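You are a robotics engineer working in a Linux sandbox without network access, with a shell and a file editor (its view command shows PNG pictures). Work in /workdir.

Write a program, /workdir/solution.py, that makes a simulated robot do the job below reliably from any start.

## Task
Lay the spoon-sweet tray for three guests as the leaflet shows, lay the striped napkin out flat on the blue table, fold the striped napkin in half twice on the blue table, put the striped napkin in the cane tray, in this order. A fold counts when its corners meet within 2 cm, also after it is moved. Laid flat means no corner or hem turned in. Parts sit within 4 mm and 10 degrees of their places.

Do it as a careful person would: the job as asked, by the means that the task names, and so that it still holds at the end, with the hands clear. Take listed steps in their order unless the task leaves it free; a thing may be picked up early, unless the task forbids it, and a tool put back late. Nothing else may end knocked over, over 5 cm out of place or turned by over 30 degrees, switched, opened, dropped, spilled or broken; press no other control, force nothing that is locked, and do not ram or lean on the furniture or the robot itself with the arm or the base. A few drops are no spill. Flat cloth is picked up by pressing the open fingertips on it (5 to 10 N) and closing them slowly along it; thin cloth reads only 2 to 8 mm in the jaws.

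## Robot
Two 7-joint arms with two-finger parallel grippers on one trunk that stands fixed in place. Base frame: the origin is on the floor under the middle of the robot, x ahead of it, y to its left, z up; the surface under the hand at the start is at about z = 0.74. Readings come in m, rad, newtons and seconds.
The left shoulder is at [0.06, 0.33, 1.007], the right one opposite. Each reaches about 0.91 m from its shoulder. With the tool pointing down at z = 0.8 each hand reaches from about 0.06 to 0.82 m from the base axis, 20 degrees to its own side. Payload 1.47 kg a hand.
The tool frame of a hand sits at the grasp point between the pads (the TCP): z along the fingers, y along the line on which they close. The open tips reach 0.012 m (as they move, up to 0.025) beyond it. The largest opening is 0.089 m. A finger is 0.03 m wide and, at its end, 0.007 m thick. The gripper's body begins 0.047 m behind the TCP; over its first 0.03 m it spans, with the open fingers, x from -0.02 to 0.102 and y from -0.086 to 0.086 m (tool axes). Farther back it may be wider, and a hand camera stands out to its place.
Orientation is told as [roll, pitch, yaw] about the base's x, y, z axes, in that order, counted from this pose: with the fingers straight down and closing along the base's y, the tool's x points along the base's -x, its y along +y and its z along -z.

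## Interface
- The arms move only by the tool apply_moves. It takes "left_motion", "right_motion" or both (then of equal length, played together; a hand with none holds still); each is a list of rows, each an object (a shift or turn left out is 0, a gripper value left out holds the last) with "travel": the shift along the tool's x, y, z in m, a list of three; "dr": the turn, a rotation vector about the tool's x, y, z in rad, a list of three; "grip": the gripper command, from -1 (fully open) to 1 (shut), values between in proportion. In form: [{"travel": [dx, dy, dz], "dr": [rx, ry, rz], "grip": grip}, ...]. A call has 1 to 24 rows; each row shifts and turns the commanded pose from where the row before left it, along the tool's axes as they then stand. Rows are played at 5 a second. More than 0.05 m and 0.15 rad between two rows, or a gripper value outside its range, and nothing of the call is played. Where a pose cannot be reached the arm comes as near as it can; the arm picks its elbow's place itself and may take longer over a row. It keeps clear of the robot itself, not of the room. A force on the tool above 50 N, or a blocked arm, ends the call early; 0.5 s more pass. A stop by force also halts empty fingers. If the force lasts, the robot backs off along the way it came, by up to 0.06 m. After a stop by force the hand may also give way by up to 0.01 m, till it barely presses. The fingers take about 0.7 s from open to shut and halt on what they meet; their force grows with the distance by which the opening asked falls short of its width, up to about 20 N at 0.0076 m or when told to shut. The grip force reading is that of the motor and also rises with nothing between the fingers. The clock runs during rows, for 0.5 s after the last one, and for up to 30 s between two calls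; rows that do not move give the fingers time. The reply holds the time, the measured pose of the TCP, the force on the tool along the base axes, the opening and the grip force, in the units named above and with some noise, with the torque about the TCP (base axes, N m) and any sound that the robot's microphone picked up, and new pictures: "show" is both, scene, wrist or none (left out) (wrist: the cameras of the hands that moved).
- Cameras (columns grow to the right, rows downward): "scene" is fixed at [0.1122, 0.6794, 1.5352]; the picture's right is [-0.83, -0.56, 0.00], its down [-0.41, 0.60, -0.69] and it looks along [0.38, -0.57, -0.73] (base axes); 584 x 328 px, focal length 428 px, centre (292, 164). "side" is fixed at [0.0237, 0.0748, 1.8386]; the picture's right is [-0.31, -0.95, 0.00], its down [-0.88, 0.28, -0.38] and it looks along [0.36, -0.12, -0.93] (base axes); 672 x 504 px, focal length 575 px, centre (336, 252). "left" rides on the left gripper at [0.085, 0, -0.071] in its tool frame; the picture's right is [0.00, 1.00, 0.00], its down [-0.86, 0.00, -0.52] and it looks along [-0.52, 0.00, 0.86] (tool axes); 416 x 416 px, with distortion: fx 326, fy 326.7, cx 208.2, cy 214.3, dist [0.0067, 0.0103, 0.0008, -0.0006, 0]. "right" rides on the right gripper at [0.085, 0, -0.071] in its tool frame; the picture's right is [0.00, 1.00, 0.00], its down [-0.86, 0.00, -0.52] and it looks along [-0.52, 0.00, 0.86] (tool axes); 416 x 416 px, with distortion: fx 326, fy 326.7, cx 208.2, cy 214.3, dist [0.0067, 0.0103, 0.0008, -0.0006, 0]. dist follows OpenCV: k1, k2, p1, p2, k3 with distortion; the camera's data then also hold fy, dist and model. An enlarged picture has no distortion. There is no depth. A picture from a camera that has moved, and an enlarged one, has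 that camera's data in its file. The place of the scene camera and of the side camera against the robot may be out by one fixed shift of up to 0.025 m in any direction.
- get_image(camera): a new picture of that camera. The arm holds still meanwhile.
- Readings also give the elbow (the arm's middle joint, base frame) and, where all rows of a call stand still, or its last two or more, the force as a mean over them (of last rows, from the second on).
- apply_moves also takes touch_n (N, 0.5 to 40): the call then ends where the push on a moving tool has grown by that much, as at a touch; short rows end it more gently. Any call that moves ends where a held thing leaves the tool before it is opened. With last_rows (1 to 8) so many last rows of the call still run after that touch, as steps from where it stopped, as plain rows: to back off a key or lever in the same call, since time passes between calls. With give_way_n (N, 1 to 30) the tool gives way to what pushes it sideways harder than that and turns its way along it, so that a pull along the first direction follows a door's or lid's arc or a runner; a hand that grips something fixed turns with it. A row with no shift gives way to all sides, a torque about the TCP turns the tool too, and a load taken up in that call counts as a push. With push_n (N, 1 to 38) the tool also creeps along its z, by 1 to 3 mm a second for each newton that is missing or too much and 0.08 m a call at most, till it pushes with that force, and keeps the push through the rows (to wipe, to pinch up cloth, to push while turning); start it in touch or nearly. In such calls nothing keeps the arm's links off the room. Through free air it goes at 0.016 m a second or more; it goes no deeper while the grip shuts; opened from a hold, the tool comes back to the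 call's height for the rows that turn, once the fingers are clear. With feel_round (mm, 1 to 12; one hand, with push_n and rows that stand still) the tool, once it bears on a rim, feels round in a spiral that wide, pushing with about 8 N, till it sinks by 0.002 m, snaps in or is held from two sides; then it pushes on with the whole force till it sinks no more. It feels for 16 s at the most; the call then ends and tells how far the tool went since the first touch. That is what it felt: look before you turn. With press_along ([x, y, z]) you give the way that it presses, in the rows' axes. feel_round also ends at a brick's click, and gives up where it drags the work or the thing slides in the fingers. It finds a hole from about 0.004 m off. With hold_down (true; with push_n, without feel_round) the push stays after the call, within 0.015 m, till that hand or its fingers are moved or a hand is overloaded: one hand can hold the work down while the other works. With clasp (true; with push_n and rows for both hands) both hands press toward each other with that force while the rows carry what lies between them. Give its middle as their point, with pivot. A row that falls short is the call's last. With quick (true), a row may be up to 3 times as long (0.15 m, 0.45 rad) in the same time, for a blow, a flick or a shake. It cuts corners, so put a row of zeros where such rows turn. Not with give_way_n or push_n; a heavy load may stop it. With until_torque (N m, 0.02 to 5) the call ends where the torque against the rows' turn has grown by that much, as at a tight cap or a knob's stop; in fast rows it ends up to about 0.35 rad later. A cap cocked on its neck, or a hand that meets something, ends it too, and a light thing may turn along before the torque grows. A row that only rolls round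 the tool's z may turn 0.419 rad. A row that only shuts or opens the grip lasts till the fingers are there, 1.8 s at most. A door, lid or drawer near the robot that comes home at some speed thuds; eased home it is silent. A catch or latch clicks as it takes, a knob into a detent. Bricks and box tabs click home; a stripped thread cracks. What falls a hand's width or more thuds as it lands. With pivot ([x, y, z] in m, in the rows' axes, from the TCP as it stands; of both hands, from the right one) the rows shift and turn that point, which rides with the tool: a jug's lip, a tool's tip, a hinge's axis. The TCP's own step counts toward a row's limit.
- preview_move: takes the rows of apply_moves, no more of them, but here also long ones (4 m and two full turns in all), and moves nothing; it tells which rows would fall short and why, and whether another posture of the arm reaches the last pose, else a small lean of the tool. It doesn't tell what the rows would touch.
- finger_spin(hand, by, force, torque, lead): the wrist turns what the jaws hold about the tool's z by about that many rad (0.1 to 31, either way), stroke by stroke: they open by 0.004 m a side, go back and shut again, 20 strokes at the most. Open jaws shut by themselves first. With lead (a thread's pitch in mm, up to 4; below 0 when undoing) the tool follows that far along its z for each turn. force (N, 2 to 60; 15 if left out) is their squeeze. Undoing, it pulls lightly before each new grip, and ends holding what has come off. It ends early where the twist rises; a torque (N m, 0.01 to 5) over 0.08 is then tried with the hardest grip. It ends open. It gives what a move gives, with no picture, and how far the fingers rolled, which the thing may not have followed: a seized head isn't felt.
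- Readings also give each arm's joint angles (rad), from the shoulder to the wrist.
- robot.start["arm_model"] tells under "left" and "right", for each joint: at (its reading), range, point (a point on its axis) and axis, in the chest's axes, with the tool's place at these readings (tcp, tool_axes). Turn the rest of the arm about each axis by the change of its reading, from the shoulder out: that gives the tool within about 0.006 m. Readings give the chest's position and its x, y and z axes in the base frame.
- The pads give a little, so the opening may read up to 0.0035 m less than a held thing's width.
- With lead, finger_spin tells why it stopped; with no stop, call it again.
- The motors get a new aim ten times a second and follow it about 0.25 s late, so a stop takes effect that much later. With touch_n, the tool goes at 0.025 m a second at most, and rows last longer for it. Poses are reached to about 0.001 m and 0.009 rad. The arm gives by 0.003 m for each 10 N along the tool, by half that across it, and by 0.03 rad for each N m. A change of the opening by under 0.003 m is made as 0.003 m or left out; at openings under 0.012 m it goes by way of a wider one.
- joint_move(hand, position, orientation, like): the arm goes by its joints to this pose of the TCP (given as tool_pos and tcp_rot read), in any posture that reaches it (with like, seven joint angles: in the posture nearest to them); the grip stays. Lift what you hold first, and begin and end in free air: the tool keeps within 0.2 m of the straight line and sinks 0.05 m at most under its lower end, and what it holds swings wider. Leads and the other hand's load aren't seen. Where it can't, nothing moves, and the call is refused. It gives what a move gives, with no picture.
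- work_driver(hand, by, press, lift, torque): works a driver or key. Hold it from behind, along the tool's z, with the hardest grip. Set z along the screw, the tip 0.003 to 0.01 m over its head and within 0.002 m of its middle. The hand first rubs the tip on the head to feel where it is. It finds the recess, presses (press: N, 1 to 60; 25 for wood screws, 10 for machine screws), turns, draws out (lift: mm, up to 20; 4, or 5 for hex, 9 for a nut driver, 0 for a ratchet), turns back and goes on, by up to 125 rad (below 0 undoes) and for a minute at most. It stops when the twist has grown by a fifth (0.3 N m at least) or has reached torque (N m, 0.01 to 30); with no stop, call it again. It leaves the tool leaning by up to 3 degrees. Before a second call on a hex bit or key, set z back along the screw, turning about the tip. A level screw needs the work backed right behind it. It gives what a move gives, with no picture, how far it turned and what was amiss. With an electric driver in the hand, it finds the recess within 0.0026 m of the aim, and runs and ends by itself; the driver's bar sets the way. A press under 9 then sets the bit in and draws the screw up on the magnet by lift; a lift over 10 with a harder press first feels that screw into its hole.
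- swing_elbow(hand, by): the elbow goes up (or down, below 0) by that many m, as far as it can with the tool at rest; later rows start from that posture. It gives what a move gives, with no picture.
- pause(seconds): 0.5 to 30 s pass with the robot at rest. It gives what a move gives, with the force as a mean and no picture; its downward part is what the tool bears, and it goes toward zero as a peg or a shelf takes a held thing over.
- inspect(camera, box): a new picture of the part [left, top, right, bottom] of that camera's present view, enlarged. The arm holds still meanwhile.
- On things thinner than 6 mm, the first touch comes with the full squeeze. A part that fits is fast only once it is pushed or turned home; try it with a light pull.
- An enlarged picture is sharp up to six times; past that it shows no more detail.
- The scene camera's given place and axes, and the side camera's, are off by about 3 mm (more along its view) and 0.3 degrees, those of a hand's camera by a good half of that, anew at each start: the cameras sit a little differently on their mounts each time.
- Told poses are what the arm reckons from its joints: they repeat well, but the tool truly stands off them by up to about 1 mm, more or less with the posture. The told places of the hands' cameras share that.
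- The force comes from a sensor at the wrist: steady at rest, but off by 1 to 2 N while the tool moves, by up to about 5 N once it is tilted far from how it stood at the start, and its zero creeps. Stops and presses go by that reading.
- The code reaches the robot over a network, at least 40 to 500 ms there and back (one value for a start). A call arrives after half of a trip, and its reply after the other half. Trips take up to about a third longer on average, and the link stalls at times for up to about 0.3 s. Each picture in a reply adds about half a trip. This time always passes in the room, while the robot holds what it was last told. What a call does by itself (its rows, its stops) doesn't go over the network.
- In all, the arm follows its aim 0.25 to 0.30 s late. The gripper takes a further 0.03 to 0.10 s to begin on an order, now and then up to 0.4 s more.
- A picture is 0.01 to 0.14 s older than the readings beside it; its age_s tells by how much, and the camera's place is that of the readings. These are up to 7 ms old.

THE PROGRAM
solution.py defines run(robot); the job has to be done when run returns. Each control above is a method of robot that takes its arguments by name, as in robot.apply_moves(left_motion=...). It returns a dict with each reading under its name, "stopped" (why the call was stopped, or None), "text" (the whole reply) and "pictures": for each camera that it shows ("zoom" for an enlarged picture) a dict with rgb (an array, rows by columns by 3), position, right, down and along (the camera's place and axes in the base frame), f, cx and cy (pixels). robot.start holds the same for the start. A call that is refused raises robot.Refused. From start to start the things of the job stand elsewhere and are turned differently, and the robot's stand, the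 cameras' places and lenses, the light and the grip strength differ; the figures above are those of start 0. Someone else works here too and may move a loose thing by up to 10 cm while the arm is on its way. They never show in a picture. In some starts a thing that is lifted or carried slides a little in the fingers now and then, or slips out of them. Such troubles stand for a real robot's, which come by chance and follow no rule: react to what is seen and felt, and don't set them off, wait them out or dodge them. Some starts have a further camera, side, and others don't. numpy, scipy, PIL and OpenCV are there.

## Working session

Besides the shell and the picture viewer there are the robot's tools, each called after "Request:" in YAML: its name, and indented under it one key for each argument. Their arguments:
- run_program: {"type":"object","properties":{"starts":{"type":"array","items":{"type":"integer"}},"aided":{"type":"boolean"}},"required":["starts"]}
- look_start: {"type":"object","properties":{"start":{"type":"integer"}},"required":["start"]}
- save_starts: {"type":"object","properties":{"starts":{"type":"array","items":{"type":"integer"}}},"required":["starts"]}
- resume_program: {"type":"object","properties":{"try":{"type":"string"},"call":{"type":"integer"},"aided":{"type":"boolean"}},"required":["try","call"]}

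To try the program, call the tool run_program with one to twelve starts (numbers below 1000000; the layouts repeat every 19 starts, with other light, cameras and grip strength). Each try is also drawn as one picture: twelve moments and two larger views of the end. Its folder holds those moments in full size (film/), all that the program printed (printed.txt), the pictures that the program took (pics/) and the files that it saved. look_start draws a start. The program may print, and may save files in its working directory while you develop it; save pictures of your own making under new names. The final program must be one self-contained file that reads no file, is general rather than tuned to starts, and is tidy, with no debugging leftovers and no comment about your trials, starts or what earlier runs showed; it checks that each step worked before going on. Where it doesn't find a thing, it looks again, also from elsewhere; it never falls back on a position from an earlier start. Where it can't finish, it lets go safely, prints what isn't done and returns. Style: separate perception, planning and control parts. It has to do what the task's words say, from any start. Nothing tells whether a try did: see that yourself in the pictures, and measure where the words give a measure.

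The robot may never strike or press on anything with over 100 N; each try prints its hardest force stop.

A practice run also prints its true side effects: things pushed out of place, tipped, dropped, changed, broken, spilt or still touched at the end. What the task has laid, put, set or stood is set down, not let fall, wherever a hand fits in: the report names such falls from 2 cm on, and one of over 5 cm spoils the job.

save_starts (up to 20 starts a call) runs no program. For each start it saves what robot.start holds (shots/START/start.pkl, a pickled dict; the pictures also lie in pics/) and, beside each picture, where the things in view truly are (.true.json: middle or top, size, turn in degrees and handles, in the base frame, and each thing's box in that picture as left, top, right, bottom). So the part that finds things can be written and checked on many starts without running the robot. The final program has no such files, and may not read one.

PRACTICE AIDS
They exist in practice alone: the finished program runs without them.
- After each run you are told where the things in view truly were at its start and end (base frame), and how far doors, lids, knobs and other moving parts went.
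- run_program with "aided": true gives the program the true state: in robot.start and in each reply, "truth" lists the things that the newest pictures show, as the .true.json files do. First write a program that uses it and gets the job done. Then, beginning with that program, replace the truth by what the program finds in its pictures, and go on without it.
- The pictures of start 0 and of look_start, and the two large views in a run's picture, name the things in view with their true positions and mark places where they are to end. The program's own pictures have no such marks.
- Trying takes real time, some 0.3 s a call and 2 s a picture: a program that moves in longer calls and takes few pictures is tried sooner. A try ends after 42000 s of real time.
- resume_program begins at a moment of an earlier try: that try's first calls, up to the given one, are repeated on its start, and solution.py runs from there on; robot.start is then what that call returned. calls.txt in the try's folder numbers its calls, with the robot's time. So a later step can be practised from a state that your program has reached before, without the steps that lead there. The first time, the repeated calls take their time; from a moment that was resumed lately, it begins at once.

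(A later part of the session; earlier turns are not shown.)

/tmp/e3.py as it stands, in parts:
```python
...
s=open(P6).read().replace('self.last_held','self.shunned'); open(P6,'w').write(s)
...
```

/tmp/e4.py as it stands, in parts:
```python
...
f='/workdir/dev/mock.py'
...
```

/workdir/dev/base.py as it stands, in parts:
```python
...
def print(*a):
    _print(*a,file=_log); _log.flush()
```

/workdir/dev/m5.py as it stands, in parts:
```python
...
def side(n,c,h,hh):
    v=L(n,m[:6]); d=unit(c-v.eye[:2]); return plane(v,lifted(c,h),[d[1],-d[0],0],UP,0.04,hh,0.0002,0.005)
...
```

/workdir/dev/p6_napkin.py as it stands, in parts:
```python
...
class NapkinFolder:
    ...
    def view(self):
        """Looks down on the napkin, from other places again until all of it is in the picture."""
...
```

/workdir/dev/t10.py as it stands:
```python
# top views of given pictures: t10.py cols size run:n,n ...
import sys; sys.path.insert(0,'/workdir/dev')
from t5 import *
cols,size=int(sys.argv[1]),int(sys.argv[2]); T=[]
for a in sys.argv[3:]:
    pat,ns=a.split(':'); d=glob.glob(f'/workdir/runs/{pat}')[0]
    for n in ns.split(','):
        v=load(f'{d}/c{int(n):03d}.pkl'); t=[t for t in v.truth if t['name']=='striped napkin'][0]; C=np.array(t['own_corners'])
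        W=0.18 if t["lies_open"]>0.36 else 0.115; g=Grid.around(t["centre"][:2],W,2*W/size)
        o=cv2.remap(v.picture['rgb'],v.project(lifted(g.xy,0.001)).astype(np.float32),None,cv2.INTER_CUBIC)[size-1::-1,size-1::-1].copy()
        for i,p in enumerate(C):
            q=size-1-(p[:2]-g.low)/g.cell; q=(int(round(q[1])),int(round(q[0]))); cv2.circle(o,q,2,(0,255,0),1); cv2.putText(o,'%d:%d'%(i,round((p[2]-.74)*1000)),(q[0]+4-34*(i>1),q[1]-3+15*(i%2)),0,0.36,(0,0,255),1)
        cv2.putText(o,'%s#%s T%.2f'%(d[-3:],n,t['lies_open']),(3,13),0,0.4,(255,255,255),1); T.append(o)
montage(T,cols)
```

```bash
cd /workdir; grep -h NIPS runs/054*/log.txt | sed 's/Style.*NIPS//' | awk '{$4="";print}' | cut -c1-70 | paste - - ; awk '/^FOLD/{n++} n==2' runs/054_start259/log.txt | cut -c1-200 | head -34 | cut -d' ' -f3,5-
```

```text
PINCH l2.3 r0.0  left True [2.7 2.7 2.3 2.3]	PINCH l2.7 r0.0  left True [2.3 2.7 2.7 2.7]
PINCH l0.0 r2.7  right True [2.1 2.7 3.2 2.7]	PINCH l0.0 r2.3  right True [4.4 2.3 2.3 2.7]
PINCH l2.6 r2.9  left False [2.9 2.9 3.2 3.2]	PINCH l2.6 r0.0  left True [2.6 2.9 2.9 2.9]
PINCH l2.6 r0.0  left True [2.9 2.9 2.9 2.6]	PINCH l2.7 r0.0  left True [1.6 2.3 2.3 2.7]
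PINCH l2.7 r0.0  left True [2.3 2.3 3.1 2.7]	PINCH l3.1 r0.0  left True [2.3 3.1 2.7 3.1]
PINCH l2.3 r0.0  left True [4.3 5.6 2.9 2.3]	PINCH l0.0 r2.3  right True [3.6 2.3 2.9 2.9]
PINCH l2.9 r0.0  left True [4. 2.9 2.9 3.2]	PINCH l4.9 r0.0  left True [4.3 5.6 3.2 3.2]
PINCH l2.7 r0.0  left True [2.7 2.4 2.7 2.7]	PINCH l2.7 r0.0  left True [6.1 3.1 2.7 2.4]
PINCH l0.0 r2.7  right True [2.4 2.7 2.7 2.7]	PINCH l2.7 r0.0  left True [2.7 2.7 2.7 2.7]
PINCH l2.5 r0.0  left True [3.2 4.7 2.9 2.5]	PINCH l4.7 r0.0  left True [3.6 4.7 2.9 3.6]
PINCH l0.0 r2.4  left False [2.9 2.9 3.1 4.3]	PINCH l2.4 r2.9  left False [4.8 2.9 3.1 2.9]
PINCH l2.4 r3.1  left False [2.4 3.1 3.1 2.9]	PINCH l2.9 r0.0  left True [2.4 3.6 3.6 3.1]
PINCH l6.7 r0.0  left True [4.8 3.6 3.1 3.6]	PINCH l0.0 r0.0  left False [2.4 2.9 3.1 2.9]
PINCH l0.0 r2.4  left False [2.4 6. 3.1 3.1]	PINCH l0.0 r2.9  right True [2.9 7.9 2.9 2.9]
PINCH l3.1 r0.0  left True [6. 6. 2.9 3.1]	PINCH l3.7 r0.0  left True [2.8 3.2 2.8 2.8]
PINCH l2.8 r0.0  left True [2.3 2.8 2.8 3.7]	PINCH l2.8 r0.0  left True [2.8 3.7 2.8 3.2]
PINCH l2.8 r0.0  left True [2.8 3.2 4.4 3.7]	PINCH l0.0 r2.7  left False [4. 2.7 2.7 2.7]
PINCH l0.0 r2.7  left False [3.5 2.5 2.7 2.7]	PINCH l2.7 r0.0  left True [5.3 3.2 3.2 2.7]
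-0.103 s0.123 h0.144) Line(0.468 -0.132 y-0.22 s0.120 h0.008) 0.0116 WAVY 0.0
#419 travel<park<take_turn R P(0.2497 -0.6198 h0.3589 y2.20 l-0.00,0.00) F[0.0,0.1,0.4] w0.0888 g0
#420 travel<come_over<crease L P(0.4367 -0.1510 h0.1312 y4.24 l-0.03,-0.05) F[-0.4,0.0,-1.2] w0.0444 g0
#421 left look<come_over<crease [[0.616,-0.109,0.741],[0.614,-0.105,0.744],[0.367,0.019,0.744],[0.37,0.015,0.741]] 0.51
#422 come_over<crease<_fold L P(0.4388 -0.1503 h0.0424 y4.24 l-0.03,-0.05) F[-0.4,-0.6,-1.0] w0.0444 g0
#423 touch_down<work_jaws<crease L P(0.4383 -0.1513 h0.0257 y4.24 l-0.03,-0.06) F[-0.3,-0.1,-0.5] w0.0444 g0 touch
#424 work_jaws<crease<_fold L P(0.4404 -0.1523 h0.0272 y4.24 l-0.02,-0.06) F[-1.3,1.1,8.8] w0.0060 g3
#425 crease<_fold<fold_and_stow L P(0.4374 -0.1506 h0.0268 y4.24 l-0.03,-0.05) F[-0.9,0.3,5.7] w0.0024 g20
#426 set_opening<crease<_fold L P(0.4377 -0.1504 h0.0266 y4.24 l-0.03,-0.05) F[-0.6,-0.1,-1.0] w0.0403 g0
#427 crease<_fold<fold_and_stow L P(0.4479 -0.1253 h0.0263 y4.23 l-0.03,-0.05) F[-0.8,-0.8,1.5] w0.0403 g0
#428 set_opening<crease<_fold L P(0.4496 -0.1246 h0.0270 y4.24 l-0.03,-0.06) F[-0.3,0.4,3.0] w0.0036 g15
#429 set_opening<crease<_fold L P(0.4493 -0.1246 h0.0266 y4.24 l-0.03,-0.05) F[-0.6,-0.1,-1.3] w0.0403 g0
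#430 crease<_fold<fold_and_stow L P(0.4637 -0.0982 h0.0264 y4.24 l-0.03,-0.05) F[-0.7,-0.2,-0.9] w0.0403 g0
#431 set_opening<crease<_fold L P(0.4636 -0.0988 h0.0272 y4.24 l-0.03,-0.05) F[-0.7,-0.1,-1.2] w0.0036 g16
#432 set_opening<crease<_fold L P(0.4636 -0.0988 h0.0266 y4.24 l-0.03,-0.05) F[-0.8,0.1,-1.3] w0.0403 g0
#433 crease<_fold<fold_and_stow L P(0.4765 -0.0729 h0.0292 y4.24 l-0.03,-0.06) F[-0.6,-0.1,-1.4] w0.0403 g0
#434 set_opening<crease<_fold L P(0.4766 -0.0728 h0.0295 y4.24 l-0.03,-0.05) F[-0.6,0.0,-1.0] w0.0031 g16
#435 set_opening<crease<_fold L P(0.4766 -0.0728 h0.0294 y4.24 l-0.03,-0.05) F[-0.5,-0.1,-1.6] w0.0403 g0
#436 crease<_fold<fold_and_stow L P(0.4910 -0.0471 h0.0285 y4.24 l-0.03,-0.05) F[-0.6,-0.1,-1.2] w0.0403 g0
#437 crease<_fold<fold_and_stow L P(0.4908 -0.0470 h0.0298 y4.25 l-0.03,-0.05) F[-0.6,0.0,-1.3] w0.0403 g0
#438 travel<crease<_fold R P(0.4328 -0.1588 h0.0998 y1.10 l0.02,0.05) F[-0.2,0.0,0.1] w0.0403 g0
#439 crease<_fold<fold_and_stow R P(0.4335 -0.1593 h0.0292 y1.10 l0.03,0.05) F[-0.2,0.0,0.4] w0.0403 g0
#440 set_opening<crease<_fold L P(0.4907 -0.0469 h0.0296 y4.25 l-0.03,-0.05) F[-0.7,0.2,-1.5] w0.0029 g20 R P(0.4335 -0.1593 h0.0292 y1.10 l0.03,0.06) F[0.0,0.1,0.4] w0.0000 g17
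r0.0 Style(opening=0.044, push=8, cover=1.0, inset=0.008, turn=0.0) NIPS left True [2.4 3.6 3.6 3.1]
#441 touch_down<work_jaws<undo_pinches L P(0.4906 -0.0472 h0.0275 y4.25 l-0.03,-0.05) F[-0.4,0.2,0.0] w0.0029 g20 touch
#442 touch_down<work_jaws<undo_pinches R P(0.4337 -0.1593 h0.0255 y1.10 l0.03,0.05) F[-0.3,0.1,1.1] w0.0000 g17 touch
#443 work_jaws<undo_pinches<crease L P(0.4911 -0.0478 h0.0257 y4.25 l-0.03,-0.05) F[-1.0,0.3,2.9] w0.0439 g0 R P(0.4334 -0.1596 h0.0247 y1.10 l0.03,0.06) F[-1.7,0.4,3.4] w0.0437 g0
#444 rise<undo_pinches<crease L P(0.4900 -0.0470 h0.0932 y4.25 l-0.03,-0.05) F[-0.8,0.4,-1.4] w0.0439 g0 R P(0.4331 -0.1593 h0.0950 y1.10 l0.03,0.06) F[0.2,-0.1,0.1] w0.0437 g0
jaws it
#445 travel<park<take_turn L P(0.2508 0.6202 h0.3593 y4.10 l0.00,0.00) F[-0.2,0.0,-1.2] w0.0439 g0
#446 travel<view<_timed_view R P(0.4527 -0.1078 h0.3619 y3.66 l0.31,0.17) F[0.0,0.0,-0.2] w0.0888 g0
#447 right look<view<_timed_view [[0.639,-0.061,0.741],[0.638,-0.057,0.745],[0.39,0.059,0.744],[0.392,0.059,0.741]] 0.5
447 0.52 box [145 280] d 5 T 0.5 [6, 274, 4, 275, 276, 272] z [1 5 4 1]
```

```bash
cd /workdir
cat > dev/t44.py <<'E'
# spreads by extra opening; fold-1 corner table
import sys,re,glob,ast,numpy as np,collections
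S=collections.defaultdict(list)
for d in sorted(glob.glob('/workdir/runs/'+sys.argv[1])):
    ex=None; prev=None; fresh=False; f=None; C0=None; since=''
    for l in open(d+'/log.txt'):
        m=re.match(r'  #\d+ pic right look<view.*?(\[\[.*\]\])',l)
        if m: C0=np.array(ast.literal_eval(m[1]))
        if l.startswith('OPT'): ex=l.split('=')[1].strip(); since=''
        if l.startswith('SPAN'): fresh=True
        if l.startswith('WIPE'): since+='w'
        if l.startswith('SNAP view'):
            m=re.search(r'share (\S+) box \[ ?(\d+) +(\d+)\] d (-?\d+) T ([\d.]+) \[(.*?)\] z \[(.*?)\]',l)
            if not m: continue
            cur=(float(m[1]),int(m[4]),float(m[5]),list(map(int,m[6].split(','))),list(map(int,m[7].split())))
            if fresh and prev and prev[0]>0.93 and prev[1]<12 and cur[0]>0.8: S[ex].append(cur)
            fresh=False
            if f:
                a,b,w,pre,st,pv=f; f=None
                if 'std' in st and len(sys.argv)>2:
                    ah=np.array([np.cos(a[2]),np.sin(a[2])]); side=(pre[:,:2]-a[:2])@ah; bh=np.array([np.cos(b[2]),np.sin(b[2])]); bl=np.array([-bh[1],bh[0]])
                    way=-np.sign(((C0[:,:2]-b[:2])@bh).mean()); out=''
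                    top=[i for i in range(4) if side[i]*way<0]; low=[i for i in range(4) if side[i]*way>0]
                    if len(top)==2:
                        key=lambda i:(C0[i,:2]-b[:2])@bl
                        for i in sorted(top,key=key)+sorted(low,key=key):
                            H=st['H']; hm=np.mean(H['tips'],0); h=np.array(H['C'][i])-hm
                            out+=' z%2.0f H%4.0f,%3.0f R%4.0f,%3.0f,%2.0f|'%(1000*pre[i,2]-740,1000*way*h[:2]@bh,-1000*h[2],1000*key(i),-1000*way*(C0[i,:2]-b[:2])@bh,1000*C0[i,2]-740)
                    print(d[-3:],'x%-5s %-2s W%2.0f T%.2f e%2d'%(ex,since,w,pv[2],sorted(cur[3])[1]),out,'#'+l.split()[2])
            prev=cur
        if l.startswith('FOLD'):
            L=[np.array(list(map(float,x))) for x in re.findall(r'Line\((\S+) (\S+) y(\S+) s(\S+) ',l)]
            if L[0][3]>0.2: f=[L[0],L[1],float(l.split()[-1]),C0,{},prev]
        if f and l.startswith('STAGE'): w=l.split(None,3); f[4][w[1]]=ast.literal_eval(w[3])
for k,v in sorted(S.items()):
    print(k,len(v),'share',np.round(np.median([x[0] for x in v]),3),'d',np.median([x[1] for x in v]),'T',np.mean([x[2] for x in v]).round(3),'min hem',np.median([min(x[3][:4]) for x in v]),'max z',np.median([max(x[4]) for x in v]),sorted(x[1] for x in v))
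E
python3 dev/t44.py '054*' 1
```

```text
251 x0        W 1 T0.98 e 8  z 1 H  -2,125 R-135,120, 7| z 1 H   2,123 R 139,121, 1| z 6 H   5,123 R-140,118, 1| z 4 H   5,122 R 135,117, 1| #440
251 x0.008    W 1 T0.98 e 5  z 1 H  -9,123 R-139,120, 6| z 1 H   2,124 R 137,122, 1| z 4 H  -4,123 R-140,120, 1| z 2 H   4,124 R 135,120, 1| #507
251 x0.016 w  W 1 T0.95 e24  z 2 H  -5,124 R-141,121,11| z 1 H  -7,124 R 132,123,13| z 1 H  -1,116 R-133, 99,13| z 1 H  -5,117 R 134,109,10| #715
252 x0        W 1 T0.98 e 7  z 3 H  -1,123 R-141,118, 5| z 1 H  -8,122 R 135,119, 1| z 2 H   3,124 R-135,118, 1| z 2 H   1,120 R 136,115, 1| #362
252 x0.016    W 1 T0.98 e16  z 1 H  -3,125 R-137,117, 4| z 2 H   4,123 R 138,122, 2| z16 H  20,114 R-137,101, 3| z 5 H   9,121 R 133,115, 1| #717
253 x0     w  W 1 T0.98 e14  z 9 H  -5,118 R-128,117,14| z 1 H   5,123 R 143,120, 1| z 1 H  -4,121 R-135,121,10| z11 H  21,118 R 136,108, 1| #441
254 x0.008 w  W 1 T0.96 e11  z 5 H  -1,120 R-132,118, 7| z 9 H  -5,125 R 136,124, 9| z 1 H   5,124 R-140,118, 1| z 1 H   3,121 R 131,117, 1| #657
254 x0.008    W 1 T0.97 e12  z 3 H   6,123 R-133,121, 5| z 8 H  -5,123 R 139,120,10| z 1 H   9,123 R-137,120, 1| z19 H  15,117 R 136,113, 1| #792
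254 x0.008    W-1 T0.97 e11  z10 H -14,117 R-139,113,13| z10 H -11,121 R 131,118,13| z 1 H   6,124 R-135,117, 4| z 1 H   0,122 R 139,119, 6| #927
255 x0        W 1 T0.99 e 3  z 1 H  12,121 R-141,115, 3| z 1 H  -8,122 R 134,122, 1| z14 H  26,118 R-139,117, 1| z 2 H  14,121 R 137,121, 1| #438
255 x0     ww W-0 T0.96 e18  z 1 H   5,124 R-137,122, 1| z 1 H  -8,120 R 130,120,11| z 1 H   6,125 R-139,118, 1| z14 H  12,121 R 122,109, 0| #602
255 x0     ww W-0 T0.97 e18  z 2 H   4,116 R-125,111, 3| z 1 H   3,122 R 133,121,15| z 3 H  30,124 R-139,120, 2| z19 H  26,116 R 124,115, 0| #877
256 x0     w  W 1 T0.98 e19  z 5 H   3,123 R-129,118,15| z 1 H   5,116 R 144,117, 1| z 1 H   7,121 R-129,116,11| z 2 H   6,114 R 142, 98, 1| #426
256 x0        W 1 T0.99 e17  z 4 H  -2,124 R-129,121, 8| z 1 H  -3,124 R 147,117, 1| z 1 H   5,124 R-132,115, 6| z 1 H  -1,113 R 143,100, 1| #526
256 x0     w  W 1 T0.97 e24  z 3 H   3,121 R-141,118, 2| z 5 H  -6,123 R 135,122, 6| z 5 H   9,118 R-135,105, 2| z 1 H  -4,117 R 134, 99,11| #688
256 x0.008 ww W 1 T0.94 e27  z 4 H   5,121 R-130,123, 8| z 3 H   6,121 R 142,115, 2| z 1 H   8,120 R-136,113, 4| z 3 H  18,116 R 131, 94,15| #873
257 x0        W 1 T0.98 e15  z 1 H  -4,124 R-145,120, 2| z 2 H -12,124 R 130,123,16| z 1 H  -3,121 R-137,117, 1| z 1 H  -6,115 R 135,109,15| #459
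257 x0     w  W 1 T0.99 e18  z 1 H -10,123 R-138,122, 2| z 7 H -14,123 R 130,121,13| z 2 H   1,124 R-136,119, 1| z18 H   9,119 R 139,112, 1| #681
258 x0.016    W 1 T0.98 e 6  z 3 H  -3,121 R-137,121, 1| z 1 H  -4,123 R 137,121, 3| z 3 H  10,120 R-133,116, 1| z13 H   4,125 R 139,119, 1| #457
258 x0.008 ww W-1 T0.97 e20  z 1 H  -9,123 R-136,122, 5| z15 H -22,118 R 128,118,19| z11 H  16,115 R-136,111, 1| z 1 H  -2,125 R 140,123, 4| #953
259 x0.008    W 1 T0.99 e 6  z 1 H  -5,123 R-136,122, 4| z 2 H  -1,125 R 140,121, 4| z 1 H   2,123 R-140,120, 1| z 1 H   3,125 R 135,118, 1| #418
259 x0.016    W 1 T0.98 e 5  z 1 H   1,123 R-136,124, 2| z 1 H   8,124 R 139,122, 5| z 1 H   8,121 R-135,120, 1| z 4 H  11,123 R 140,119, 1| #528
259 x0.016    W 1 T0.98 e 7  z 1 H   5,124 R-136,122, 6| z 3 H  -2,124 R 138,122, 6| z 1 H  10,123 R-140,118, 1| z 1 H   0,124 R 139,118, 2| #668
261 x0.008    W 1 T0.98 e15  z 5 H  -5,123 R-130,120,19| z 1 H  26,121 R 139,121, 5| z 1 H  -2,120 R-137,107,15| z 1 H  35,118 R 133,120, 1| #396
261 x0.008 w  W 1 T0.95 e20  z12 H   5,113 R-131,112,14| z 1 H  26,113 R 137,116, 3| z 1 H  28,123 R-144,119, 1| z 6 H  34,115 R 130,118, 1| #559
261 x0.016    W 1 T0.97 e12  z 7 H -13,122 R-135,119,11| z 1 H  30,117 R 134,120, 2| z 1 H  -4,125 R-141,120, 1| z 5 H  36,116 R 137,117, 1| #710
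261 x0        W 1 T0.98 e12  z 9 H  -8,121 R-136,119,11| z 1 H  30,116 R 135,118, 2| z 1 H   2,124 R-141,122, 1| z 4 H  33,112 R 136,114, 1| #829
262 x0.016    W 1 T0.98 e 7  z 4 H -12,122 R-135,122, 8| z 1 H  10,125 R 139,122, 1| z 7 H  13,123 R-137,120, 1| z 6 H  14,121 R 135,117, 1| #713
262 x0.008 wwwww W 1 T0.95 e23  z 8 H  -8,120 R-126,121,12| z 1 H  -4,120 R 140,116, 1| z 9 H   9,117 R-145,113, 1| z 1 H   9,120 R 129,113, 1| #912
262 x0        W 1 T0.98 e11  z 1 H   5,124 R-128,121, 3| z 1 H  -3,124 R 141,118, 3| z 5 H   6,125 R-135,119, 1| z 7 H   8,120 R 131,116, 1| #1132
0 17 share 1.02 d 7.0 T 0.956 min hem 259.0 max z 9.0 [3, 4, 4, 4, 4, 4, 6, 6, 7, 7, 7, 8, 9, 9, 10, 13, 15]
0.008 8 share 1.01 d 6.0 T 0.958 min hem 258.5 max z 7.5 [2, 4, 6, 6, 6, 7, 8, 10]
0.016 18 share 1.01 d 5.5 T 0.953 min hem 259.0 max z 5.5 [3, 3, 4, 4, 4, 5, 5, 5, 5, 6, 6, 6, 7, 9, 10, 10, 11, 26]
```

```bash
cd /workdir; sed -i 's/W=0.18 if/W=0.2 if/' dev/t10.py; python3 dev/t10.py 3 500 '054_start256:408,507,526' '054_start257:440' '054_start251:696,715'; grep -h "SNAP view \(408\|507\|526\) " runs/054_start256/log.txt; grep -h "^STAGE" runs/054_start256/log.txt | sed -n 4,6p | cut -c1-220;  grep -h "#507 " runs/054_start256/log.txt
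```

```text
SNAP view 408 share 1.03 box [275 281] d 6 T 0.98 [270, 274, 269, 267, 383, 381] z [1 5 1 2]
SNAP view 507 share 1.04 box [277 283] d 4 T 0.99 [271, 274, 270, 273, 387, 382] z [1 4 1 1]
SNAP view 526 share 0.53 box [140 285] d 5 T 0.5 [7, 277, 17, 276, 279, 273] z [6 8 1 1]
STAGE C 515 {'tips': [[0.3586, -0.1656, 0.7408], [0.4929, -0.3868, 0.7406]], 'C': [[0.397, -0.457, 0.741], [0.598, -0.324, 0.744], [0.448, -0.092, 0.741], [0.254, -0.221, 0.741]], 'w': [0.002, 0.002]}
STAGE H 517 {'tips': [[0.445, -0.0534, 0.8799], [0.6304, -0.2383, 0.8796]], 'C': [[0.63, -0.245, 0.756], [0.633, -0.238, 0.756], [0.438, -0.043, 0.756], [0.442, -0.049, 0.767]], 'w': [0.002, 0.002]}
STAGE std 519 {'tips': [[0.3252, -0.1785, 0.7479], [0.5082, -0.3596, 0.7477]], 'C': [[0.593, -0.28, 0.746], [0.595, -0.274, 0.748], [0.395, -0.082, 0.741], [0.386, -0.098, 0.741]], 'w': [0.002, 0.002]}
  #507 pic right look<view<_timed_view [[0.383,-0.462,0.741],[0.612,-0.317,0.744],[0.467,-0.084,0.741],[0.24,-0.23,0.741]] 0.99
```

View /workdir/v/a.png

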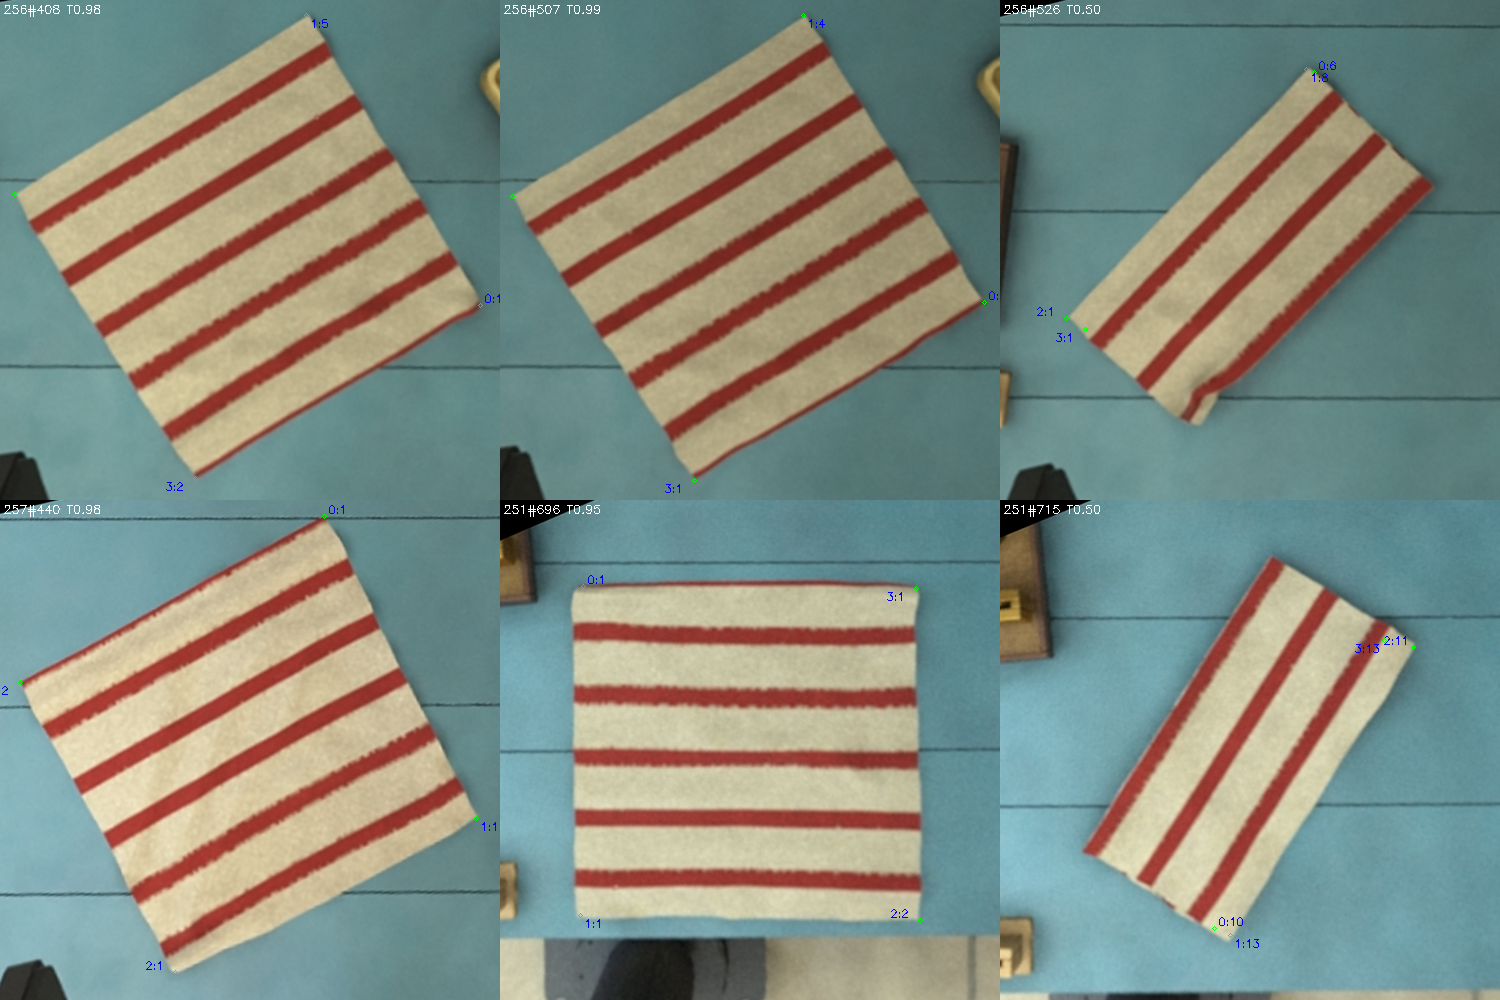

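```bash
cd /workdir; grep -h -B1 "SNAP stowed" runs/054*/log.txt runs/045*/log.txt | grep -v '^--' | cut -c1-200; cat dev/raw.py | head -20; python3 dev/raw.py 4 380 '054*:stowed' '045_start2[345]*:stowed'
```

```text
   refresh cane tray [ 0.5925 -0.5288] [0.0027 0.001 ] -0.0001 0.8958
SNAP stowed 416 (array([0.0638, 0.0345]), array([-0.0138,  0.0039]))
   refresh cane tray [ 0.3509 -0.6435] [-0.0002  0.0003] -0.0001 1.0
SNAP stowed 537 (array([0.0669, 0.0316]), array([-0.0223,  0.    ]))
   refresh cane tray [ 0.5535 -0.5012] [0.0031 0.0022] 0.0008 1.0
SNAP stowed 920 (array([0.0684, 0.0551]), array([-0.0132, -0.0056]))
   refresh cane tray [ 0.6085 -0.5145] [0.0022 0.001 ] 0.003 1.0
SNAP stowed 880 (array([0.07  , 0.0485]), array([-0.0256, -0.0184]))
   refresh cane tray [ 0.5184 -0.5902] [0.003  0.0021] -0.0022 1.0
SNAP stowed 656 (array([0.0493, 0.0729]), array([-0.0154,  0.0093]))
   refresh cane tray [ 0.3664 -0.6372] [0.0024 0.0003] -0.0013 1.0
SNAP stowed 471 (array([0.0627, 0.0583]), array([-0.0047, -0.0107]))
   refresh cane tray [ 0.4562 -0.4821] [0.0024 0.0003] -0.0017 1.0
SNAP stowed 1548 (array([0.0515, 0.0682]), array([-0.0244, -0.0003]))
   refresh cane tray [ 0.5294 -0.6064] [0.0025 0.0005] 0.0 1.0
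SNAP stowed 411 (array([0.0512, 0.073 ]), array([-0.0058,  0.0115]))
   refresh cane tray [ 0.5311 -0.6062] [ 0.0017 -0.0001] -0.0015 1.0
SNAP stowed 767 (array([0.067 , 0.0585]), array([-0.011 , -0.0189]))
   refresh cane tray [ 0.5124 -0.4237] [ 0.0025 -0.0016] 0.001 1.0
SNAP stowed 677 (array([0.0513, 0.0642]), array([-0.0153,  0.0152]))
   refresh cane tray [ 0.5148 -0.4251] [ 0.0023 -0.0015] 0.0014 1.0
SNAP stowed 784 (array([0.0667, 0.0541]), array([-0.0007, -0.0049]))
# raw.py cols size 'run*:nameregex' ... : raw SNAP pictures
import sys,re,glob,pickle,cv2,numpy as np
cols,size=int(sys.argv[1]),int(sys.argv[2]); T=[]
for a in sys.argv[3:]:
    pat,names=a.split(':')
    for d in sorted(glob.glob(f'/workdir/runs/{pat}')):
        L=[('',n) for n in names.split(',')] if names[0].isdigit() else [l.split()[1:3] for l in open(d+'/log.txt') if l.startswith('SNAP') and re.fullmatch(names,l.split()[1])]
        for nm,n in L:
            o=cv2.resize(pickle.load(open(f'{d}/c{int(n):03d}.pkl','rb'))['rgb'],(size,size),interpolation=cv2.INTER_AREA); cv2.putText(o,d.split('/')[-1][:12]+' '+nm+' #'+n,(3,13),0,0.42,(255,255,0),1); T.append(o)
while len(T)%cols: T.append(T[0]*0)
cv2.imwrite('/workdir/v/a.png',np.vstack([np.hstack(T[i:i+cols]) for i in range(0,len(T),cols)])[...,::-1])
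```

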